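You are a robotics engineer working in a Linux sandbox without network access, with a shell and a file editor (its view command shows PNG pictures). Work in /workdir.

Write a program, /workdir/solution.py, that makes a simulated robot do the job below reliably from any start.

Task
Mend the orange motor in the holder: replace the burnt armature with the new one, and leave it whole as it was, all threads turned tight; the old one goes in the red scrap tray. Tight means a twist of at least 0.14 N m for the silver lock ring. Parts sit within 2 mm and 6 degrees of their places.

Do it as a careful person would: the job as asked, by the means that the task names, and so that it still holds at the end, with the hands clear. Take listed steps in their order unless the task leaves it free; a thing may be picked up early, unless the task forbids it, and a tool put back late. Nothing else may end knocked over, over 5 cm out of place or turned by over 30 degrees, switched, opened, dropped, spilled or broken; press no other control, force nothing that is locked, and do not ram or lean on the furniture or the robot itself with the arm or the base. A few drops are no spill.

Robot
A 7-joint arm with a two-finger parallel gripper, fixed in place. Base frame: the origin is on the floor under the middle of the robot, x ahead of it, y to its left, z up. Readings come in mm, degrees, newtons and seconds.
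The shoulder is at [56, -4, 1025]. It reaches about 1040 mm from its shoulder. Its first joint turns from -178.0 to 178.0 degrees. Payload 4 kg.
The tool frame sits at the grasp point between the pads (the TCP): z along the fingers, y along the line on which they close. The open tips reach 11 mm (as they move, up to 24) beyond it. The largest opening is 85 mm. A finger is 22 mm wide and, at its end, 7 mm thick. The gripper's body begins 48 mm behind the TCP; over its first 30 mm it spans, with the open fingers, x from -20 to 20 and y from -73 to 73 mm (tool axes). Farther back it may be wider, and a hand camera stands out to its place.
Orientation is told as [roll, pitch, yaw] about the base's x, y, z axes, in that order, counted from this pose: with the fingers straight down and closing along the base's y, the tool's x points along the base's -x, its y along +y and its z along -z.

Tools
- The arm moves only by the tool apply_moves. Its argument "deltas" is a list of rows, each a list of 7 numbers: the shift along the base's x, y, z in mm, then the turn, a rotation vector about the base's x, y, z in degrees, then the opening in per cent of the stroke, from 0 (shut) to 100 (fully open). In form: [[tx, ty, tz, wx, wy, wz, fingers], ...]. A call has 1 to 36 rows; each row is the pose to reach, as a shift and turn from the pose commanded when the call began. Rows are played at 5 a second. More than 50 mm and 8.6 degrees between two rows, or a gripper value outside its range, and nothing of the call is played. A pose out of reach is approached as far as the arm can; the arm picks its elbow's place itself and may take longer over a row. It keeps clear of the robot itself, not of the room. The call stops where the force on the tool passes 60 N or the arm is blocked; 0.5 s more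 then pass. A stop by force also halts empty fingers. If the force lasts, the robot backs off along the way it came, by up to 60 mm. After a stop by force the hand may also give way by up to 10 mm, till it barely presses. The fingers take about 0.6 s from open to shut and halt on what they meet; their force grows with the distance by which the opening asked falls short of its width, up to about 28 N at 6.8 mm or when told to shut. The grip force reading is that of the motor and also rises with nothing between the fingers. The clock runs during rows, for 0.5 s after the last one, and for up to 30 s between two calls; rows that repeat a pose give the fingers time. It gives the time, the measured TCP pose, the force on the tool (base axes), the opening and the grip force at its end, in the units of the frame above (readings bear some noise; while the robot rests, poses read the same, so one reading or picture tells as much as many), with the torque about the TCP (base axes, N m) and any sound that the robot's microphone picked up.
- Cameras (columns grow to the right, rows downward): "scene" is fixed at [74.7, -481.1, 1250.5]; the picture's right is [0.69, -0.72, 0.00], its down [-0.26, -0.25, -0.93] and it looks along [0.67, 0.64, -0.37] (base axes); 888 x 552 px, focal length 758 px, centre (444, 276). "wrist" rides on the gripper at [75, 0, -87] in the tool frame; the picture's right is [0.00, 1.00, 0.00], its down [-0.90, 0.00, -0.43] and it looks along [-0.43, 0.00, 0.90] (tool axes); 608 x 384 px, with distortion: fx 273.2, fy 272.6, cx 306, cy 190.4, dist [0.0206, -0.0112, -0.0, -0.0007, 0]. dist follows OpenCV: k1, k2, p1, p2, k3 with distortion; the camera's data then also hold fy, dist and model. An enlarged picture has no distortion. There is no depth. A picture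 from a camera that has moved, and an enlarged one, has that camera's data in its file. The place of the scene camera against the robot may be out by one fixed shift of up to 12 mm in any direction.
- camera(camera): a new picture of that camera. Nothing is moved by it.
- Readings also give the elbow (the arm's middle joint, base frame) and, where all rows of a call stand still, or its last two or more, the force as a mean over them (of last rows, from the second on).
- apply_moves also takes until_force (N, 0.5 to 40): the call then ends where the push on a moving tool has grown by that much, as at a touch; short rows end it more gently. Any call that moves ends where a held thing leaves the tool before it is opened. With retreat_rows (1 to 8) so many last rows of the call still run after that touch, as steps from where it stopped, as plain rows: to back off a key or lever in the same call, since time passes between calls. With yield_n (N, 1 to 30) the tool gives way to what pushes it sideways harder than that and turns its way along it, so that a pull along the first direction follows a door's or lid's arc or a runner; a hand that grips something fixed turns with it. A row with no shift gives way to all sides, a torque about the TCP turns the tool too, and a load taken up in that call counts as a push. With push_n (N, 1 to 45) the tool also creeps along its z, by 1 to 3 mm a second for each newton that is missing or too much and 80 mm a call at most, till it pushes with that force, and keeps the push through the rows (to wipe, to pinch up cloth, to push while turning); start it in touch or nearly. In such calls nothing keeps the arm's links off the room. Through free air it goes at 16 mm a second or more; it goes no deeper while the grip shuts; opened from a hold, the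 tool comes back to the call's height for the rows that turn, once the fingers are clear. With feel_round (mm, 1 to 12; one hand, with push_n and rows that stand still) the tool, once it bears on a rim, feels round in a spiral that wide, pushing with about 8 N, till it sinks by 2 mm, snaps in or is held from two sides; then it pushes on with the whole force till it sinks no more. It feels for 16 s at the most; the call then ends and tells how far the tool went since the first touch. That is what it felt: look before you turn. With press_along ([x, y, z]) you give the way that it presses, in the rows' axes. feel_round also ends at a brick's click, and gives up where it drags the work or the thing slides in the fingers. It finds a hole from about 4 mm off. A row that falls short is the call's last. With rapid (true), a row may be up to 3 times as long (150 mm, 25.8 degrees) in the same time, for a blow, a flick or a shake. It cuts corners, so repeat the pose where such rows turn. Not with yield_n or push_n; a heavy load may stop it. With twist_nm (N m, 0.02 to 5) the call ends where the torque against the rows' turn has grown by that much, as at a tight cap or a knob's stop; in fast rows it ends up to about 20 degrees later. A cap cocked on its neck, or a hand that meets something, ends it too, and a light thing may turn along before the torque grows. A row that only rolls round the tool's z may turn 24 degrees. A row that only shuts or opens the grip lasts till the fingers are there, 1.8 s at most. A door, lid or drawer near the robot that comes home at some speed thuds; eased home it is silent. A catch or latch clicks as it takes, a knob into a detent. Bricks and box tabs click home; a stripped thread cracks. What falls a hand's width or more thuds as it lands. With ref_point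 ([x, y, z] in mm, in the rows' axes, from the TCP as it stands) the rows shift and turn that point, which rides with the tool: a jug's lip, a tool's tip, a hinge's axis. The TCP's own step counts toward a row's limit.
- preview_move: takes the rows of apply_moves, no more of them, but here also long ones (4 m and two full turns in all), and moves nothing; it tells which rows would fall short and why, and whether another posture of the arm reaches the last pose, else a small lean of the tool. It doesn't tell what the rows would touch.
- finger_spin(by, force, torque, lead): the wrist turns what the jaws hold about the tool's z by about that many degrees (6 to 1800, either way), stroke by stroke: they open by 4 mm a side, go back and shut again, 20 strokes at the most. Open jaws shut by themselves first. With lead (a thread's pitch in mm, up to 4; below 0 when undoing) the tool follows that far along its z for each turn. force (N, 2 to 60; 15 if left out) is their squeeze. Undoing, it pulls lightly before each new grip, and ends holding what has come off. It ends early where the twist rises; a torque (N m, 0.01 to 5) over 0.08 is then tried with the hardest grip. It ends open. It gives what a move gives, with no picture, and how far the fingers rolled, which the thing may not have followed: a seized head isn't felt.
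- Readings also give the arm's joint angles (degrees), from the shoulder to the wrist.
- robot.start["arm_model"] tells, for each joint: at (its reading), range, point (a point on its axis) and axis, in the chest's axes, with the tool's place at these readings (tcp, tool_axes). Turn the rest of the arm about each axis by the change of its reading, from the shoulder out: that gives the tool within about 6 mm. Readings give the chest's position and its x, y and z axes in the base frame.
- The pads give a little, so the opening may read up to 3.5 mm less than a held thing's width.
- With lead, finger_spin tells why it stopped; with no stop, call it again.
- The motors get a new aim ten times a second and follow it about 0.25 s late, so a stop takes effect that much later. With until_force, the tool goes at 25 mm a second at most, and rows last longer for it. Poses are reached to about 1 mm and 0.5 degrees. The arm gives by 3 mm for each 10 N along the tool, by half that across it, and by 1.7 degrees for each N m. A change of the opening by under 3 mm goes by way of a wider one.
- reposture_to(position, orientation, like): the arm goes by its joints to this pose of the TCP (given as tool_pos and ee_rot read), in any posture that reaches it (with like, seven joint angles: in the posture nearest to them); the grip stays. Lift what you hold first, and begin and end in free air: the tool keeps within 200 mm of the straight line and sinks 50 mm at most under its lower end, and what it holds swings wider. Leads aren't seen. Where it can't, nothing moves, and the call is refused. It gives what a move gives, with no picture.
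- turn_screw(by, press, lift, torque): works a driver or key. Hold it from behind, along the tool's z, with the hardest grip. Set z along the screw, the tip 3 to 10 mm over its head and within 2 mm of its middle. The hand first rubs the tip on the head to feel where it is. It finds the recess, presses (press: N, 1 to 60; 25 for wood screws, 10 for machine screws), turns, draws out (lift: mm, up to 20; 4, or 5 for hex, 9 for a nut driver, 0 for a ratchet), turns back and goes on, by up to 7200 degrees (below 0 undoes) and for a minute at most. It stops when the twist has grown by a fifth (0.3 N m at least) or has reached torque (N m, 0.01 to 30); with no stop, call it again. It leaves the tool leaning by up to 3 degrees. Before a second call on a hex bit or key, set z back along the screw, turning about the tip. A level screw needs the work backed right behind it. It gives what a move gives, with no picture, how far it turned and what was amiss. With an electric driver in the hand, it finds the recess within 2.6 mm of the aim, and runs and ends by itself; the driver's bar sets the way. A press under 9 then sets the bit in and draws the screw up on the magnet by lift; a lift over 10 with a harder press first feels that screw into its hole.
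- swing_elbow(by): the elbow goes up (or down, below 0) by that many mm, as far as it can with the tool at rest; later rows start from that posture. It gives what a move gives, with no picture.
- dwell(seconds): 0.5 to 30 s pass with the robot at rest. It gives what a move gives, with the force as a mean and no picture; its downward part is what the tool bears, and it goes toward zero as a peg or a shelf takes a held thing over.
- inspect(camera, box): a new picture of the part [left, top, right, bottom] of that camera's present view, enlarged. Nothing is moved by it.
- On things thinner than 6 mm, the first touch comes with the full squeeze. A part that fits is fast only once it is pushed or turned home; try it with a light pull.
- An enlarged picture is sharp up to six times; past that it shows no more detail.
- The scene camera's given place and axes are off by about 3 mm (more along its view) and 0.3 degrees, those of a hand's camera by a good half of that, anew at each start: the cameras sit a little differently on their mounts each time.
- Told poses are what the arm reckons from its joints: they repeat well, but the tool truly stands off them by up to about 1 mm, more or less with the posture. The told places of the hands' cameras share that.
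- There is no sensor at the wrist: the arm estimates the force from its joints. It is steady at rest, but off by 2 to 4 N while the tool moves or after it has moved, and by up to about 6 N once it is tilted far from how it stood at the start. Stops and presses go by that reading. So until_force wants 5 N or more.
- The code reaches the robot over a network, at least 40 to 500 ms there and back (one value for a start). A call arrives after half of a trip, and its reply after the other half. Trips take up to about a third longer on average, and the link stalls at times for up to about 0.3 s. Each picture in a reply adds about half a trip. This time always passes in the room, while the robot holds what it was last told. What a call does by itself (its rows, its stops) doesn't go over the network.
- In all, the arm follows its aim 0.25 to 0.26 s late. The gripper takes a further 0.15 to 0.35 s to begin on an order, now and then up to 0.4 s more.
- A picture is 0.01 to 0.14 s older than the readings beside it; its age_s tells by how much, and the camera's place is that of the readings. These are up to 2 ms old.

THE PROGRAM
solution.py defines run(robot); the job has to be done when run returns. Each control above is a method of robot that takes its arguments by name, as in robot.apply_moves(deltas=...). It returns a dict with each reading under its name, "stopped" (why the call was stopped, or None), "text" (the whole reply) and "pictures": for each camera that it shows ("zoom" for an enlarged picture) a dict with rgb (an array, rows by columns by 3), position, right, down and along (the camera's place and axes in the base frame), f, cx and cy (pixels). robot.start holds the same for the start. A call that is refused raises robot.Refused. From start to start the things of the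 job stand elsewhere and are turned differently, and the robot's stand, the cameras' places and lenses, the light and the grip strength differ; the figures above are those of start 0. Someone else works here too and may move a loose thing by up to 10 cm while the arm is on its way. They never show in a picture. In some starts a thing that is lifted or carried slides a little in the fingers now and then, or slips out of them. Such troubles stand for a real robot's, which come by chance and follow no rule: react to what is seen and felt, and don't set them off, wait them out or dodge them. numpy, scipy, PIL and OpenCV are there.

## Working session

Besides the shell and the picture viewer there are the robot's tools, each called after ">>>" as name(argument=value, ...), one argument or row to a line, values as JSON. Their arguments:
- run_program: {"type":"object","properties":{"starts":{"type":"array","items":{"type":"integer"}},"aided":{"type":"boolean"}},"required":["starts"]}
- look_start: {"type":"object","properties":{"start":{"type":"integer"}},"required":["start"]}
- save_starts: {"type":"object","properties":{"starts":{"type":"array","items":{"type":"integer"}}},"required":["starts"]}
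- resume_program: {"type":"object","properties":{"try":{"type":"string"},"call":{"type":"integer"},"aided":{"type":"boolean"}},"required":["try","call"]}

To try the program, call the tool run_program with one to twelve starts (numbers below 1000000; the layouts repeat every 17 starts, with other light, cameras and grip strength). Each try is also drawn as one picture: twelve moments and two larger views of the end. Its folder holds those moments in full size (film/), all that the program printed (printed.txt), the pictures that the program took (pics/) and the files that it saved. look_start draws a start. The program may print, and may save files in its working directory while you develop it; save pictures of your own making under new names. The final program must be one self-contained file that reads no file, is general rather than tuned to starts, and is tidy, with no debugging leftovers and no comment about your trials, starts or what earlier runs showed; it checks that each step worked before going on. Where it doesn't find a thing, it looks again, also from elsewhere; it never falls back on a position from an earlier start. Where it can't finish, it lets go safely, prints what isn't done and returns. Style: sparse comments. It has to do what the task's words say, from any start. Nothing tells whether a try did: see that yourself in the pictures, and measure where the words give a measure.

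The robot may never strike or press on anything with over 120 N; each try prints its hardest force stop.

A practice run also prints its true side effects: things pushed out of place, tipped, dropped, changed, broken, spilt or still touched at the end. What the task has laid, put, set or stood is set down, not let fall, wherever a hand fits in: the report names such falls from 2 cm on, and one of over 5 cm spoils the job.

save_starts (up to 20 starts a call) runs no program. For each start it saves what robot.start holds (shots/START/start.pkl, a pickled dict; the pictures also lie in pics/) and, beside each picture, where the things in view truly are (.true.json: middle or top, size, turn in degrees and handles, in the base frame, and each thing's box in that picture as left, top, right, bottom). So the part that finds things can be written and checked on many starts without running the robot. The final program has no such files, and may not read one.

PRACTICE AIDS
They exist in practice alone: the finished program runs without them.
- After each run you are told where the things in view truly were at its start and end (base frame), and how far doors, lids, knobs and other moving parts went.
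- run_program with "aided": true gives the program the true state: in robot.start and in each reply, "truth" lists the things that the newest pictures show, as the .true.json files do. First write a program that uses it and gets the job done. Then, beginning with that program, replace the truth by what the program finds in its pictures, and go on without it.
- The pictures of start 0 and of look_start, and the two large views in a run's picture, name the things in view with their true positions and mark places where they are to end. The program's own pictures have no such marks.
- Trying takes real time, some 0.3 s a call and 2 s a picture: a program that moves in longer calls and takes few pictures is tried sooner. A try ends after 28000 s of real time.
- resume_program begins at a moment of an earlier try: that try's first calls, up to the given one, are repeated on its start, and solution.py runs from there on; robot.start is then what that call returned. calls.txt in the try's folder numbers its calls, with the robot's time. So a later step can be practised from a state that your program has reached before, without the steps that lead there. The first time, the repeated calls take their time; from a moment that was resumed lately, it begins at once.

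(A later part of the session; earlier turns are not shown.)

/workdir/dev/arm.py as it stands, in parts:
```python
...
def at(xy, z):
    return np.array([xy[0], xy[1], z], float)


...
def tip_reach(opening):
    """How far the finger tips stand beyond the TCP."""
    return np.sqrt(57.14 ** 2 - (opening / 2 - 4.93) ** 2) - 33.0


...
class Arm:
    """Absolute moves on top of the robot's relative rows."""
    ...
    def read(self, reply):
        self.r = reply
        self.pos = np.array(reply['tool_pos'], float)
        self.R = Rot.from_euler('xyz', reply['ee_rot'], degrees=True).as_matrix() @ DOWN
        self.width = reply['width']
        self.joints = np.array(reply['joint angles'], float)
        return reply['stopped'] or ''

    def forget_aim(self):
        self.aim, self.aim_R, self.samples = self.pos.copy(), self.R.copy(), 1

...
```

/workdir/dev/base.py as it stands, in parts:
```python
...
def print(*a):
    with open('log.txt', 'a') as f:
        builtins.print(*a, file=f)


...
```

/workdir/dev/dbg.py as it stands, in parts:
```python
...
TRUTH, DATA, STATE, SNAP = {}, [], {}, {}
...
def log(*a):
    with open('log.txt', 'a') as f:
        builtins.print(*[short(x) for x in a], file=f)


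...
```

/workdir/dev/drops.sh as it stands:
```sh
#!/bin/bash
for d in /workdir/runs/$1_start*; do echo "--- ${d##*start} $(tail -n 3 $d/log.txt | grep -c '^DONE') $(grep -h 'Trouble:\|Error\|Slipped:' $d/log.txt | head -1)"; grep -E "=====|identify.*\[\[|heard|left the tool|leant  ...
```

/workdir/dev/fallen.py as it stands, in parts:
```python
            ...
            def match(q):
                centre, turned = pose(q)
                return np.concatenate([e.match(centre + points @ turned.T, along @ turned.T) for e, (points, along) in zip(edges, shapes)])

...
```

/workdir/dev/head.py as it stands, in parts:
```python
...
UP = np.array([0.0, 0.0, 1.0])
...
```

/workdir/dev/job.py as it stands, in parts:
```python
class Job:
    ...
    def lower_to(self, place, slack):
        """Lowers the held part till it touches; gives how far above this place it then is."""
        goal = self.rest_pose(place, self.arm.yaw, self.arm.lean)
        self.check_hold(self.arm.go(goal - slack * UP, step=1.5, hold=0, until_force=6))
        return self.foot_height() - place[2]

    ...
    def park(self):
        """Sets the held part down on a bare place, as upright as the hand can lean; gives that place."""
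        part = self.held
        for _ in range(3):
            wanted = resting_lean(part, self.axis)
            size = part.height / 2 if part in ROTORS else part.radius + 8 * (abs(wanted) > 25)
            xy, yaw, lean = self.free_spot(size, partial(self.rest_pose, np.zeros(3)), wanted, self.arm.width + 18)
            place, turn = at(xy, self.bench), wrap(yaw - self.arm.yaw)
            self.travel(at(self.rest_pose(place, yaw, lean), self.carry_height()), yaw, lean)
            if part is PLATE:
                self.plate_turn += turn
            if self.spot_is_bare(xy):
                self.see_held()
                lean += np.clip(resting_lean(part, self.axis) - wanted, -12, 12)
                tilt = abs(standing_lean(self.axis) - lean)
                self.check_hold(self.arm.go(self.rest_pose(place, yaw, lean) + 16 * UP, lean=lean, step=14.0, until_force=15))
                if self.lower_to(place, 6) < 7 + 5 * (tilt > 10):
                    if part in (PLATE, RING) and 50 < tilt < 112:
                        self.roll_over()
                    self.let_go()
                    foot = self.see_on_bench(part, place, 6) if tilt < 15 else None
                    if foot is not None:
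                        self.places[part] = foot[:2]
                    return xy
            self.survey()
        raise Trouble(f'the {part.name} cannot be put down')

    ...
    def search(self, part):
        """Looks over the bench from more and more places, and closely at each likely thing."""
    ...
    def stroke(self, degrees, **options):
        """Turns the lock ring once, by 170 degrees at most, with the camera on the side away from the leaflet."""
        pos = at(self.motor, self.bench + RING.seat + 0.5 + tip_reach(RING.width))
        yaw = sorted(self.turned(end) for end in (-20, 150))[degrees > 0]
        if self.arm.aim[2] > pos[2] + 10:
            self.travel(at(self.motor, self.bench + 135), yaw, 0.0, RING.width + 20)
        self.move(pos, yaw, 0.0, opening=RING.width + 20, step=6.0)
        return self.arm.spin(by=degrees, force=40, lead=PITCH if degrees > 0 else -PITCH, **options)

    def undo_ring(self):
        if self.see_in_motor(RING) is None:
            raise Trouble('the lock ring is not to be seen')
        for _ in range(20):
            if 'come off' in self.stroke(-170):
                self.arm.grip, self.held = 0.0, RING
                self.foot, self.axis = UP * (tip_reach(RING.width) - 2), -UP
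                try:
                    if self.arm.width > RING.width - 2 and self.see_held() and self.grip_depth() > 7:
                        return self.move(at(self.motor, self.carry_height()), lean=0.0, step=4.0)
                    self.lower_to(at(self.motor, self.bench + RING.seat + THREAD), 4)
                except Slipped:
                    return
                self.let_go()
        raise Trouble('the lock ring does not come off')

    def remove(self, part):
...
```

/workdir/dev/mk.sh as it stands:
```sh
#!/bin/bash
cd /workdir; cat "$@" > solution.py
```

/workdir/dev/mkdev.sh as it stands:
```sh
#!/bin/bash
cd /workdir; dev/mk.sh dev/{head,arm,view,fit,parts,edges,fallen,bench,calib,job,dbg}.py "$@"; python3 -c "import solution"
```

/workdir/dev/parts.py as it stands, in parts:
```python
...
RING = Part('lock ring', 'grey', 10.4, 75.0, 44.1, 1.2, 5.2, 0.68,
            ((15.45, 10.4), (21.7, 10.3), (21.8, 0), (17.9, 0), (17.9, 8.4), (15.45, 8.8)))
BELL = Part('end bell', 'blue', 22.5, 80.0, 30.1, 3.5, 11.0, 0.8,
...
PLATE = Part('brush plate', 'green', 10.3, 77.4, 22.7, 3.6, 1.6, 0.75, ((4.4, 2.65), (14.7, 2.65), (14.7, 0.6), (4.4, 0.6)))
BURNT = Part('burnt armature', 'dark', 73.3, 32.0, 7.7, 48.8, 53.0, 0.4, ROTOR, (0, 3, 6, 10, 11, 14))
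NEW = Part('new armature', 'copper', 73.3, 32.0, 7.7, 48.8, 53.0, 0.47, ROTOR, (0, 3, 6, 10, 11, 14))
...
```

```bash
cd /workdir && cat > dev/t_ins.py <<'E'
import sys,glob,re,collections,numpy as np
R=collections.defaultdict(list)
for f in sorted(sum((glob.glob(f'/workdir/runs/{p}*/log.txt') for p in sys.argv[1:]),[])):
    L=open(f).read().splitlines(); cur=None
    for i,l in enumerate(L):
        m=re.match(r'(\d+) t=\S* apply_moves (\S*) \[([^]]*)\] pos=(\[[^]]*\]) rot=(\[[^]]*\])',l)
        h=re.search(r'fit_held .* shift (\[.*\]) pitch (\S+)',l)
        if h and cur is None: shift=eval(h[1]); pitch=float(h[2])
        if not m: continue
        pos,rot=np.array(eval(m[4])),eval(m[5])
        if m[2]=='fit_in<install' and cur is None: cur=dict(pos=pos,rot=rot,n=0,shift=shift,pitch=pitch)
        if m[2]=='lower_to<fit_in<install' and cur: cur['n']+=1; last=(pos,rot)
        if m[2]=='let_go<fit_in<install' and cur:
            a=np.radians(rot[2]); x=-np.array([np.cos(a),np.sin(a)]); y=np.array([-np.sin(a),np.cos(a)])
            d=(last[0]-cur['pos'])[:2]; dl=np.radians(last[1][1]-cur['rot'][1])
            if abs(cur['rot'][1])<8: R[m[3]].append((d@x+20*dl,d@y,-cur['shift'][0],cur['shift'][1],cur['shift'][2],cur['pitch'],cur['n']))
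            cur=None
        if 'park' in m[2]: cur=None
np.set_printoptions(precision=2,suppress=True,linewidth=200)
for k,v in R.items():
    v=np.array(v); print(k,len(v),'retries',(v[:,-1]>1).sum(),'\n  seat-aim x,y | fit x,y,z,pitch: mean',v[:,:-1].mean(0),'sd',v[:,:-1].std(0),'corr x',np.corrcoef(v[:,0],v[:,2])[0,1].round(2),'y',np.corrcoef(v[:,1],v[:,3])[0,1].round(2))
    if (v[:,-1]>1).any(): print(v[v[:,-1]>1])
E
python3 dev/t_ins.py 018 031 028 029
```

```text
new armature 32 retries 31 
  seat-aim x,y | fit x,y,z,pitch: mean [ 0.5   0.01  0.29  0.03 -0.35  0.54] sd [0.36 0.29 0.55 0.43 0.51 0.64] corr x 0.38 y -0.05
[[ 0.34 -0.1   0.39 -0.22 -0.07  0.91  2.  ]
 [ 0.25  0.35  0.27 -0.15 -0.87  0.55  2.  ]
 [ 0.41 -0.1   0.44  0.14  0.38  0.1   2.  ]
 [ 1.03  0.01  0.77  0.53 -1.44  0.75  2.  ]
 [ 0.46 -0.13  0.27  0.13 -0.84  0.62  2.  ]
 [ 0.77  0.01  0.08 -0.14  0.32  0.33  2.  ]
 [ 0.47 -0.09  0.81  0.04  0.24  1.13  2.  ]
 [ 0.46 -0.13  0.1  -0.15 -0.4   0.46  2.  ]
 [ 0.6   0.07  0.38  0.66 -0.64  0.66  2.  ]
 [ 1.32 -0.29  0.6   0.46 -0.18  0.74  2.  ]
 [ 0.62  0.12  0.21 -0.44 -0.05  0.4   2.  ]
 [ 0.19  0.4   0.08 -0.52 -0.8   0.62  2.  ]
 [ 0.88  0.2   0.38  0.58 -0.71  0.98  2.  ]
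 [ 0.25  0.34  0.26 -0.    0.03  0.22  2.  ]
 [ 0.    0.    0.85  0.51 -0.31  1.08  2.  ]
 [ 0.58 -0.41  0.06 -0.06 -1.09  0.52  2.  ]
 [ 0.25 -0.26  0.38 -0.24 -1.31  0.79  2.  ]
 [ 1.2   0.11 -0.53 -0.21 -1.19 -0.41  2.  ]
 [ 0.99 -0.29  1.12  0.5  -0.08  1.3   2.  ]
 [-0.41  0.64 -1.59  0.13 -0.86 -1.79  2.  ]
 [ 0.31 -0.49  0.51 -0.43 -0.22  0.72  2.  ]
 [ 0.27  0.57 -0.9  -0.11  0.23 -0.73  2.  ]
 [ 0.09  0.11  0.32  0.19 -0.34  0.72  2.  ]
 [ 0.71 -0.35  0.58 -0.7   0.05  0.97  2.  ]
 [ 0.24 -0.39  0.41  0.82  0.24  0.72  2.  ]
 [ 0.47  0.49  1.14  0.2  -0.34  1.47  2.  ]
 [ 0.87  0.31  1.04 -0.34 -0.03  1.28  2.  ]
 [ 1.    0.02  0.54  0.6  -0.62  0.94  2.  ]
 [ 0.39 -0.21  0.02  0.35  0.27  0.3   2.  ]
 [ 0.43  0.06 -0.55  0.26 -0.35 -0.48  2.  ]
 [ 0.4   0.01  0.38 -1.09 -0.41  0.83  2.  ]]
brush plate 29 retries 0 
  seat-aim x,y | fit x,y,z,pitch: mean [ 0.13  0.    0.07 -0.02  0.05  0.26] sd [0.33 0.35 0.19 0.45 0.42 0.48] corr x -0.14 y 0.05
spacer 30 retries 0 
  seat-aim x,y | fit x,y,z,pitch: mean [ 0.51 -0.01 -0.27 -0.01 -0.34  0.57] sd [0.38 0.32 0.39 0.45 0.62 1.34] corr x -0.15 y 0.08
end bell 29 retries 0 
  seat-aim x,y | fit x,y,z,pitch: mean [ 0.01  0.02 -0.13 -0.02 -0.03 -0.45] sd [0.45 0.33 0.32 0.45 0.32 0.37] corr x -0.13 y -0.29
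lock ring 28 retries 11 
  seat-aim x,y | fit x,y,z,pitch: mean [-0.26  0.05 -0.44  0.02 -0.74 -1.15] sd [0.45 0.24 0.36 0.34 0.99 0.66] corr x -0.01 y 0.27
[[-1.03  0.06 -1.06 -0.13 -1.27 -1.63  2.  ]
 [-0.93 -0.42 -0.69  0.16 -1.   -1.24  3.  ]
 [ 0.03  0.28 -0.62 -0.05 -0.36 -0.82  2.  ]
 [-0.6  -0.37  0.12  0.16  0.08 -0.37  2.  ]
 [ 0.66  0.34 -0.59  0.13 -0.53 -0.97  3.  ]
 [ 0.03  0.09 -0.21 -0.51 -0.31 -1.22  2.  ]
 [-0.32  0.35 -0.55 -0.34 -0.93 -1.27  3.  ]
 [-0.11 -0.1  -0.5  -0.05 -0.95 -1.45  2.  ]
 [ 0.08  0.06 -0.45  0.35 -0.31 -1.15  2.  ]
 [-0.64  0.03 -0.48  0.35 -0.02 -1.09  3.  ]
 [ 0.98 -0.03 -0.17 -0.44  0.14 -0.71  2.  ]]
```

```bash
cd /workdir && python3 - <<'E'
def sub(f,a,b):
    s=open(f).read(); assert s.count(a)==1,(f,a,s.count(a)); open(f,'w').write(s.replace(a,b))
J='dev/job.py'
sub('dev/parts.py',"((15.45, 10.4), (21.7, 10.3), (21.8, 0), (17.9, 0), (17.9, 8.4), (15.45, 8.8))","((15.35, 10.4), (21.55, 10.3), (21.7, 0), (17.8, 0), (17.8, 8.4), (15.35, 8.8))")
sub(J,"self.bench + RING.seat + 0.5 + tip_reach(RING.width))","self.bench + RING.seat + 2 + tip_reach(RING.width))")
sub(J,"UP * (tip_reach(RING.width) - 2), -UP","UP * (tip_reach(RING.width) - 1.5), -UP")
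sub(J,"""                if self.lower_to(place, 6) < 7 + 5 * (tilt > 10):""","""                high = self.lower_to(place, 6)
                if min(high, self.arm.pos[2] - tip_reach(part.width) - self.bench + 3) < 7 + 5 * (tilt > 10):""")
E
cat > dev/x6.py <<'E'


RNG = None
_play = Arm.play


def _dropping_play(self, poses, settled=False, **options):
    global RNG
    job = STATE['job']
    RNG = RNG or np.random.default_rng(int(np.asarray(job.robot.start['pictures']['wrist']['rgb'], int).sum()))
    if 'victims' not in STATE:
        STATE['victims'] = [[BURNT, PLATE], [BURNT, NEW], [PLATE, NEW], [BURNT, PLATE, RING]][RNG.integers(4)]
    names = [f.name for f in traceback.extract_stack()]
    if job.held in STATE['victims'] and 'move' in names and 'recover' not in names and len(poses) > 3 and RNG.random() < (0.15 if 'rise' in names else 0.6):
        STATE['victims'].remove(job.held)
        k = int(RNG.integers(1, len(poses) - 1))
        rows = self.rows((poses + poses[-1:] * 2)[:k + 3])
        for row in rows[k:]:
            row[6] = float((self.width + 8) / 0.85)
        log('===== DROP', job.held, names[names.index('mend') + 1:-2], poses[k][0] - at(job.motor, job.bench))
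        self.read(self.robot.apply_moves(deltas=rows))
        self.forget_aim()
        self.grip = (self.width + 2) / 0.85
        return 'the held thing left the tool'
    return _play(self, poses, settled, **options)


Arm.play = _dropping_play
E
dev/mkdev.sh dev/x6.py
```

```text
(no output)
```

>>> run_program(
  starts=[52,53,58,59,65,67,56,51],
  aided=true,
)

```text
start 52: the program ran to its end; ended at 872 s after 331 calls; force stops 0; side effects: none; picture: runs/032_start52/film.png
truly, at the start (base frame, mm): new armature middle [647.0, -83.0, 802.0], turned -56.0 degrees; blue end bell middle [580.0, 5.0, 851.0], turned -90.0 degrees; silver lock ring middle [580.0, 5.0, 840.0], turned -90.0 degrees; red scrap tray top [560.0, -230.0, 764.0], turned -93.0 degrees; red scrap tray middle [560.0, -230.0, 772.0], turned -93.0 degrees
truly, at the end (base frame, mm): new armature middle [580.0, 5.0, 829.0], turned -47.0 degrees; blue end bell middle [580.0, 5.0, 851.0], turned -78.0 degrees; silver lock ring middle [580.0, 5.0, 840.0], turned -89.0 degrees; burnt armature middle [567.0, -228.0, 775.0], turned -11.0 degrees; red scrap tray top [569.0, -230.0, 764.0], turned -93.0 degrees; beech block middle [646.0, -83.0, 770.0], turned -48.0 degrees; red scrap tray middle [569.0, -230.0, 772.0], turned -93.0 degrees; insulating tape middle [745.0, -90.0, 769.0], turned 90.0 degrees; motor leaflet middle [586.0, 353.0, 893.0], turned -90.0 degrees
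truly, parts that move: flat parts box lid turns from 0 (shut) to 170 (open) degrees: -0 at the start, -0 to -0 on the way, -0 at the end

start 53: the program ran to its end; ended at 716 s after 294 calls; force stops 0; side effects: none; picture: runs/032_start53/film.png
truly, at the start (base frame, mm): new armature middle [605.0, 8.0, 802.0], turned -119.0 degrees; blue end bell middle [580.0, 105.0, 851.0], turned -90.0 degrees; silver lock ring middle [580.0, 105.0, 840.0], turned -90.0 degrees; red scrap tray top [560.0, -130.0, 764.0], turned -93.0 degrees; beech block middle [605.0, 8.0, 770.0], turned -111.0 degrees; motor leaflet middle [584.0, 442.0, 893.0], turned -89.0 degrees; insulating tape middle [745.0, 10.0, 769.0], turned 90.0 degrees; red scrap tray middle [560.0, -130.0, 772.0], turned -93.0 degrees
truly, at the end (base frame, mm): new armature middle [580.0, 105.0, 829.0], turned -109.0 degrees; green brush plate middle [626.0, 44.0, 765.0], turned -69.0 degrees; cream shaft spacer middle [660.0, 135.0, 764.0], turned -91.0 degrees; blue end bell middle [521.0, 26.0, 771.0], turned -91.0 degrees; silver lock ring middle [671.0, 66.0, 765.0], turned -2.0 degrees; burnt armature middle [557.0, -118.0, 775.0], turned 176.0 degrees; red scrap tray top [560.0, -131.0, 764.0], turned -93.0 degrees; beech block middle [603.0, 4.0, 770.0], turned -112.0 degrees; red scrap tray middle [560.0, -131.0, 772.0], turned -93.0 degrees; insulating tape middle [745.0, 10.0, 769.0], turned 90.0 degrees; pliers middle [753.0, -198.0, 768.0], turned 94.0 degrees
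truly, parts that move: labelled parts box lid turns from 0 (shut) to 170 (open) degrees: -0 at the start, -0 to -0 on the way, -0 at the end; flat parts box lid turns from 0 (shut) to 170 (open) degrees: -0 at the start, -0 to -0 on the way, -0 at the end
FAILED n.py", line 1454, in mend
    step()
    ~~~~^^
  File "solution.py", line 1432, in install
    raise Trouble(f'the {part.name} cannot be fitted')
<run_path>.Trouble: the brush plate cannot be fitted

start 58: the program ran to its end; ended at 835 s after 301 calls; force stops 0; side effects: none; picture: runs/032_start58/film.png
truly, at the start (base frame, mm): new armature middle [748.0, 34.0, 802.0], turned -115.0 degrees; blue end bell middle [680.0, 105.0, 851.0], turned -90.0 degrees; silver lock ring middle [680.0, 105.0, 840.0], turned -90.0 degrees; red scrap tray top [660.0, -130.0, 764.0], turned -93.0 degrees; red scrap tray middle [660.0, -130.0, 772.0], turned -93.0 degrees
truly, at the end (base frame, mm): new armature middle [754.0, 55.0, 791.0], turned -110.0 degrees; green brush plate middle [590.0, 156.0, 765.0], turned -80.0 degrees; cream shaft spacer middle [669.0, -4.0, 764.0], turned -166.0 degrees; blue end bell middle [620.0, 25.0, 771.0], turned -90.0 degrees; silver lock ring middle [771.0, 176.0, 765.0], turned 28.0 degrees; burnt armature middle [664.0, -115.0, 775.0], turned 177.0 degrees; red scrap tray top [661.0, -131.0, 764.0], turned -93.0 degrees; red scrap tray middle [661.0, -131.0, 772.0], turned -93.0 degrees; beech block middle [751.0, 33.0, 770.0], turned -110.0 degrees; insulating tape middle [845.0, 10.0, 769.0], turned 90.0 degrees; pliers middle [853.0, -198.0, 768.0], turned 94.0 degrees; silver hex driver middle [974.0, -26.0, 763.0], turned 90.0 degrees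; small red plug middle [991.0, 6.0, 762.0], turned 105.0 degrees
truly, parts that move: flat parts box lid turns from 0 (shut) to 170 (open) degrees: -0 at the start, -0 to -0 on the way, -0 at the end
FAILED                           ~~~~~~~~~~~^^^^^^
  File "solution.py", line 1323, in search
    raise Trouble(f'the {part.name} is not to be found')
<run_path>.Trouble: the new armature is not to be found

start 59: the program ran to its end; ended at 605 s after 286 calls; force stops 0; side effects: none; picture: runs/032_start59/film.png
truly, at the start (base frame, mm): new armature middle [684.0, -71.0, 802.0], turned -70.0 degrees; blue end bell middle [630.0, 5.0, 851.0], turned -90.0 degrees; silver lock ring middle [630.0, 5.0, 840.0], turned -90.0 degrees; red scrap tray top [610.0, -230.0, 764.0], turned -93.0 degrees; beech block middle [684.0, -71.0, 770.0], turned -62.0 degrees; red scrap tray middle [610.0, -230.0, 772.0], turned -93.0 degrees; motor leaflet middle [631.0, 336.0, 893.0], turned -91.0 degrees
truly, at the end (base frame, mm): new armature middle [630.0, 5.0, 829.0], turned -68.0 degrees; green brush plate middle [703.0, -111.0, 765.0], turned -102.0 degrees; cream shaft spacer middle [620.0, -95.0, 764.0], turned -60.0 degrees; blue end bell middle [721.0, 25.0, 771.0], turned -90.0 degrees; silver lock ring middle [551.0, -65.0, 765.0], turned 177.0 degrees; burnt armature middle [611.0, -218.0, 775.0], turned 176.0 degrees; red scrap tray top [610.0, -230.0, 764.0], turned -93.0 degrees; red scrap tray middle [610.0, -230.0, 772.0], turned -93.0 degrees; beech block middle [685.0, -70.0, 770.0], turned -62.0 degrees; insulating tape middle [795.0, -90.0, 769.0], turned 90.0 degrees
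truly, parts that move: flat parts box lid turns from 0 (shut) to 170 (open) degrees: -0 at the start, -0 to -0 on the way, -0 at the end
FAILED n.py", line 1454, in mend
    step()
    ~~~~^^
  File "solution.py", line 1432, in install
    raise Trouble(f'the {part.name} cannot be fitted')
<run_path>.Trouble: the brush plate cannot be fitted

start 65: the program ran to its end; ended at 769 s after 304 calls; force stops 0; side effects: none; picture: runs/032_start65/film.png
truly, at the start (base frame, mm): new armature middle [663.0, -37.0, 802.0], turned -69.0 degrees; blue end bell middle [580.0, 5.0, 851.0], turned -90.0 degrees; silver lock ring middle [580.0, 5.0, 840.0], turned -90.0 degrees; red scrap tray top [560.0, -230.0, 764.0], turned -93.0 degrees; motor leaflet middle [583.0, 374.0, 893.0], turned -93.0 degrees
truly, at the end (base frame, mm): new armature middle [580.0, 5.0, 829.0], turned -72.0 degrees; blue end bell middle [580.0, 5.0, 851.0], turned -79.0 degrees; silver lock ring middle [580.0, 5.0, 840.0], turned -114.0 degrees; burnt armature middle [562.0, -223.0, 775.0], turned 177.0 degrees; red scrap tray top [560.0, -231.0, 764.0], turned -93.0 degrees; beech block middle [663.0, -36.0, 770.0], turned -61.0 degrees; red scrap tray middle [560.0, -231.0, 772.0], turned -93.0 degrees; insulating tape middle [745.0, -90.0, 769.0], turned 90.0 degrees; motor leaflet middle [583.0, 374.0, 893.0], turned -93.0 degrees
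truly, parts that move: flat parts box lid turns from 0 (shut) to 170 (open) degrees: -0 at the start, -0 to -0 on the way, -0 at the end

start 67: the program ran to its end; ended at 1033 s after 362 calls; force stops 0; side effects: none; picture: runs/032_start67/film.png
truly, at the start (base frame, mm): new armature middle [564.0, -52.0, 802.0], turned -86.0 degrees; blue end bell middle [630.0, 5.0, 851.0], turned -90.0 degrees; silver lock ring middle [630.0, 5.0, 840.0], turned -90.0 degrees; red scrap tray top [610.0, -230.0, 764.0], turned -93.0 degrees; red scrap tray middle [610.0, -230.0, 772.0], turned -93.0 degrees; beech block middle [564.0, -52.0, 770.0], turned -78.0 degrees
truly, at the end (base frame, mm): new armature middle [630.0, 5.0, 829.0], turned -76.0 degrees; blue end bell middle [630.0, 5.0, 851.0], turned -119.0 degrees; silver lock ring middle [630.0, 5.0, 840.0], turned 178.0 degrees; burnt armature middle [609.0, -229.0, 775.0], turned 177.0 degrees; red scrap tray top [610.0, -231.0, 764.0], turned -93.0 degrees; beech block middle [563.0, -51.0, 770.0], turned -78.0 degrees; motor leaflet middle [622.0, 295.0, 893.0], turned -90.0 degrees; red scrap tray middle [610.0, -231.0, 772.0], turned -93.0 degrees; insulating tape middle [795.0, -90.0, 769.0], turned 90.0 degrees
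truly, parts that move: flat parts box lid turns from 0 (shut) to 170 (open) degrees: -0 at the start, -0 to -0 on the way, -0 at the end

start 56: the program ran to its end; ended at 592 s after 302 calls; force stops 0; side effects: none; picture: runs/032_start56/film.png
truly, at the start (base frame, mm): new armature middle [658.0, -46.0, 802.0], turned -81.0 degrees; blue end bell middle [580.0, 55.0, 851.0], turned -90.0 degrees; silver lock ring middle [580.0, 55.0, 840.0], turned -90.0 degrees; red scrap tray top [560.0, -180.0, 764.0], turned -93.0 degrees; red scrap tray middle [560.0, -180.0, 772.0], turned -93.0 degrees; beech block middle [658.0, -46.0, 770.0], turned -73.0 degrees; pliers middle [753.0, -248.0, 768.0], turned 94.0 degrees; insulating tape middle [745.0, -40.0, 769.0], turned 90.0 degrees
truly, at the end (base frame, mm): new armature middle [580.0, 55.0, 829.0], turned -41.0 degrees; green brush plate middle [652.0, -91.0, 765.0], turned -106.0 degrees; cream shaft spacer middle [500.0, 6.0, 764.0], turned -105.0 degrees; blue end bell middle [680.0, 65.0, 771.0], turned -90.0 degrees; silver lock ring middle [549.0, -44.0, 765.0], turned -74.0 degrees; burnt armature middle [561.0, -169.0, 775.0], turned 177.0 degrees; red scrap tray top [560.0, -181.0, 764.0], turned -93.0 degrees; red scrap tray middle [560.0, -181.0, 772.0], turned -93.0 degrees; beech block middle [659.0, -46.0, 770.0], turned -73.0 degrees; insulating tape middle [745.0, -40.0, 769.0], turned 90.0 degrees
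truly, parts that move: flat parts box lid turns from 0 (shut) to 170 (open) degrees: -0 at the start, -0 to -0 on the way, -0 at the end
FAILED n.py", line 1454, in mend
    step()
    ~~~~^^
  File "solution.py", line 1432, in install
    raise Trouble(f'the {part.name} cannot be fitted')
<run_path>.Trouble: the brush plate cannot be fitted

start 51: the program ran to its end; ended at 1166 s after 446 calls; force stops 0; side effects: armature burnt was dropped, not set down; picture: runs/032_start51/film.png
truly, at the start (base frame, mm): new armature middle [665.0, 44.0, 802.0], turned -102.0 degrees; blue end bell middle [730.0, 105.0, 851.0], turned -90.0 degrees; silver lock ring middle [730.0, 105.0, 840.0], turned -90.0 degrees; red scrap tray top [710.0, -130.0, 764.0], turned -93.0 degrees
truly, at the end (base frame, mm): new armature middle [730.0, 105.0, 829.0], turned -97.0 degrees; blue end bell middle [730.0, 105.0, 851.0], turned -19.0 degrees; silver lock ring middle [730.0, 105.0, 840.0], turned 129.0 degrees; burnt armature middle [726.0, -181.0, 775.0], turned 111.0 degrees; red scrap tray top [717.0, -132.0, 764.0], turned -93.0 degrees; beech block middle [665.0, 44.0, 770.0], turned -94.0 degrees; red scrap tray middle [717.0, -132.0, 772.0], turned -93.0 degrees; insulating tape middle [895.0, 10.0, 769.0], turned 90.0 degrees; motor leaflet middle [741.0, 425.0, 893.0], turned -88.0 degrees
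truly, parts that move: flat parts box lid turns from 0 (shut) to 170 (open) degrees: -0 at the start, -0 to -0 on the way, -0 at the end
```

```bash
cd /workdir; dev/drops.sh 032 140 | cut -c1-150 | awk '{k=$0; sub(/^[0-9]+ /,"",k); gsub(/[-0-9.]+/,"",k); if(k==p){c++; if(c>1) next} else c=0; p=k; print}' | head -90
```

```text
--- 51 1 
===== DROP brush plate [remove,take_from_motor,rise,move] [0.02,-0.09,124.42]
===== DROP burnt armature [discard,scrap,travel,move] [-15.07,-173.74,166.73]
146 travel<scrap<discard [burnt armature] pos=[712.6,-97.0,926.8] w=16.0 HELD burnt armature [83.9,-17.1,151.5] tilt 90 MOVED tray [717.0,-1
   > identify [burnt armature] [[717.69,113.42,799.89],[0.32,-0.19,0.93]]
165 close_on<take_fallen<recover<discard [burnt armature] pos=[720.6,112.2,861.3] w=35.3 !! stopped in row 22: TOUCH
   > identify [burnt armature] [[717.81,113.39,800.61],[0.32,-0.19,0.93]]
   > identify [burnt armature] [[736.53,102.64,807.48],[-0.02,0.06,1.0]]
204 close_on<take_fallen<recover<discard [burnt armature] pos=[733.9,104.9,862.7] w=35.3 !! stopped in row 21: TOUCH
   > identify [burnt armature] [[736.92,111.74,801.75],[-0.03,-0.06,1.0]]
   > identify [burnt armature] [[717.85,113.46,800.22],[0.32,-0.2,0.93]]
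254 close_on<take_fallen<recover<discard [burnt armature] pos=[720.4,111.9,860.6] w=35.6 !! stopped in row 22: TOUCH
   > identify [burnt armature] [[736.8,111.64,800.28],[-0.03,-0.06,1.0]]
   > identify [burnt armature] [[731.46,98.97,813.56],[0.06,0.11,0.99]]
298 close_on<take_fallen<recover<discard [burnt armature] pos=[730.4,106.0,863.6] w=34.7 !! stopped in row 21: TOUCH
   > identify [burnt armature] [[734.62,100.7,820.14],[0.02,0.09,1.0]]
--- 52 1 
===== DROP lock ring [undo_ring,move] [0.21,0.32,130.33]
===== DROP burnt armature [discard,scrap,travel,move] [-5.97,-62.44,166.77]
149 travel<scrap<discard [burnt armature] pos=[571.2,-89.0,926.7] w=15.2 !! heard: thud HELD burnt armature [-96.4,23.8,155.8] tilt 92 MOVED
   > identify [burnt armature] [[520.57,-35.92,769.38],[-0.99,-0.16,0.0]]
165 close_on<take_fallen<recover<discard [burnt armature] pos=[492.6,-40.4,792.4] w=35.6 !! stopped in row 11: TOUCH
   > identify [burnt armature] [[520.32,-35.95,768.98],[-0.99,-0.16,0.0]]
192 scrap<discard [burnt armature] pos=[558.6,-246.5,789.4] w=22.9 MOVED burnt armature [568.0,-228.0,775.0] yaw -9.0 tilt 92 MOVED tray [56
   > identify [spacer] [[487.63,-20.0,761.27],[0.02,-0.0,1.0]]
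--- 53 0 <run_path>.Trouble: the brush plate cannot be fitted
===== DROP brush plate [remove,park,travel,move] [39.94,-56.03,148.83]
   > identify [brush plate] [[625.78,43.85,757.71],[0.0,0.04,1.0]]
===== DROP new armature [install,take_from_bench,move] [25.9,-97.76,91.08]
--- 56 0 <run_path>.Trouble: the brush plate cannot be fitted
===== DROP brush plate [remove,park,travel,move] [69.15,-145.39,148.85]
   > identify [brush plate] [[652.56,-89.56,758.92],[-0.04,-0.05,1.0]]
===== DROP new armature [install,fit_in,move] [-0.8,-0.73,158.02]
   > identify [new armature] [[571.56,50.68,814.98],[0.37,0.23,0.9]]
--- 58 0 <run_path>.Trouble: the new armature is not to be found
===== DROP burnt armature [discard,scrap,move] [-16.88,-203.03,166.8]
142 scrap<discard [burnt armature] pos=[663.4,-97.2,926.7] w=15.1 !! heard: thud HELD burnt armature [-110.0,5.3,95.8] tilt 64
   > identify [burnt armature] [[663.33,-110.95,766.69],[-0.08,0.88,0.46]]
   > identify [burnt armature] [[655.59,-58.42,792.42],[0.17,-0.87,-0.46]]
169 close_on<take_fallen<recover<discard [burnt armature] pos=[665.7,-109.6,788.6] w=19.9 !! stopped in row 14: TOUCH
   > identify [burnt armature] [[663.92,-111.66,765.55],[-0.08,0.89,0.45]]
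   > identify [burnt armature] [[664.18,-111.15,766.73],[-0.08,0.88,0.46]]
===== DROP new armature [install,fit_in,travel,move] [34.41,-35.35,167.05]
239 travel<fit_in<install [new armature] pos=[691.7,93.6,927.0] w=15.1 !! heard: thud HELD new armature [55.3,47.8,136.1] tilt 90 MOVED bloc
--- 59 0 <run_path>.Trouble: the brush plate cannot be fitted
===== DROP brush plate [remove,park,travel,move] [71.99,-120.0,148.23]
118 travel<park<remove [brush plate] pos=[720.5,-145.4,907.3] w=30.7 !! heard: thud HELD brush plate [-25.4,-28.6,142.4] tilt 0
   > identify [brush plate] [[704.31,-111.99,757.92],[0.02,0.04,1.0]]
===== DROP new armature [install,take_from_bench,move] [54.16,-75.82,86.9]
--- 65 1 
===== DROP brush plate [remove,park,travel,move] [-69.86,-70.0,148.23]
120 travel<park<remove [brush plate] pos=[511.1,-64.4,907.8] w=30.9 !! heard: thud HELD brush plate [-0.1,-0.4,142.8] tilt 0
   > identify [brush plate] [[511.88,-63.42,759.8],[0.03,-0.01,1.0]]
===== DROP new armature [install,take_from_bench,move] [83.65,-41.71,94.99]
--- 67 1 
===== DROP burnt armature [discard,scrap,travel,move] [-17.98,-210.86,166.95]
139 travel<scrap<discard [burnt armature] pos=[609.3,-240.1,926.1] w=15.2 !! heard: thud HELD burnt armature [-37.8,-1.5,145.0] tilt 68
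   > identify [burnt armature] [[636.85,2.64,809.93],[-0.02,0.07,1.0]]
160 close_on<take_fallen<recover<discard [burnt armature] pos=[631.9,4.8,863.6] w=35.2 !! stopped in row 20: TOUCH
   > identify [burnt armature] [[607.34,-243.75,767.57],[-0.12,-0.9,0.42]]
   > identify [burnt armature] [[606.97,-244.1,766.6],[-0.11,-0.9,0.43]]
===== DROP new armature [install,take_from_bench,move] [-66.05,-57.21,94.93]
```

```bash
cd /workdir && ls && ls dev && wc -l dev/*.py solution.py && cat dev/lg.sh dev/mkdev.sh dev/mkfinal.sh
```

```text
dev
pics
runs
s_a.png
s_b.png
s_w.png
shots
solution.py
start0
survey.py
v.png
v2.png
arm.py
base.py
bench.py
calib.py
data.py
dbg.py
drops.sh
e1.py
e10.py
e2.py
e3.py
e4.py
e5.py
e6.py
e7.py
e8.py
e9.py
edges.py
events.py
fallen.py
fit.py
h.py
head.py
job.py
job_018.py
job_029.py
job_aided_old.py
lg.sh
lg2.sh
mk.sh
mkdev.sh
mkfinal.sh
parts.py
run.py
sheet.py
slides.py
stub.py
t_abs.py
t_absent.py
t_cal.py
t_fallen.py
t_fit.py
t_geo.py
t_held.py
t_ident.py
t_ins.py
t_map.py
t_maps.py
t_one.py
t_rotor.py
t_scene.py
t_sp.py
t_spot.py
t_spot2.py
t_surv.py
view.py
x1.py
x2.py
x3.py
x4.py
x5.py
x6.py
   153 dev/arm.py
   119 dev/base.py
   123 dev/bench.py
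    31 dev/calib.py
    24 dev/data.py
   137 dev/dbg.py
    17 dev/e1.py
    20 dev/e10.py
     8 dev/e2.py
    29 dev/e3.py
    30 dev/e4.py
    22 dev/e5.py
    32 dev/e6.py
    13 dev/e7.py
     5 dev/e8.py
    21 dev/e9.py
   116 dev/edges.py
    21 dev/events.py
   120 dev/fallen.py
    69 dev/fit.py
    18 dev/h.py
    36 dev/head.py
   740 dev/job.py
   600 dev/job_018.py
   713 dev/job_029.py
   371 dev/job_aided_old.py
    39 dev/parts.py
    10 dev/run.py
    17 dev/sheet.py
    17 dev/slides.py
    66 dev/stub.py
    35 dev/t_abs.py
    32 dev/t_absent.py
    29 dev/t_cal.py
    28 dev/t_fallen.py
    24 dev/t_fit.py
    35 dev/t_geo.py
    19 dev/t_held.py
    22 dev/t_ident.py
    22 dev/t_ins.py
    15 dev/t_map.py
    13 dev/t_maps.py
    18 dev/t_one.py
    21 dev/t_rotor.py
    19 dev/t_scene.py
    18 dev/t_sp.py
    19 dev/t_spot.py
    32 dev/t_spot2.py
    19 dev/t_surv.py
    49 dev/view.py
    40 dev/x1.py
    52 dev/x2.py
     6 dev/x3.py
    26 dev/x4.py
    13 dev/x5.py
    28 dev/x6.py
  1641 solution.py
  6012 total
#!/bin/bash
# lg.sh RUN FROM TO : compact log
sed -e 's/apply_moves/mv/' -e 's/ t=[0-9.]*//' -e 's/\(mv\|camera\|inspect\|preview_move\) \([a-z_]*\(<[a-z_]*\)\?\)[a-z_<]*/\2/' -e 's/ F=\[[^,]*, [^,]*, \([^]]*\)\]/ Fz=\1/' -e 's/, /,/g' -e 's/out of reach,approached as far as the arm can/OOR/' /workdir/runs/$1/log.txt | grep -v 'every row is in reach' | awk -v a=${2:-0} -v b=${3:-9999} '/^[0-9]/{n=$1} n>=a&&n<=b' | cut -c1-${4:-200}
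#!/bin/bash
cd /workdir; dev/mk.sh dev/{head,arm,view,fit,parts,edges,fallen,bench,calib,job,dbg}.py "$@"; python3 -c "import solution"
#!/bin/bash
cd /workdir; dev/mk.sh dev/{head,arm,view,fit,parts,edges,fallen,bench,calib,job,run}.py; python3 -c "import solution"
```

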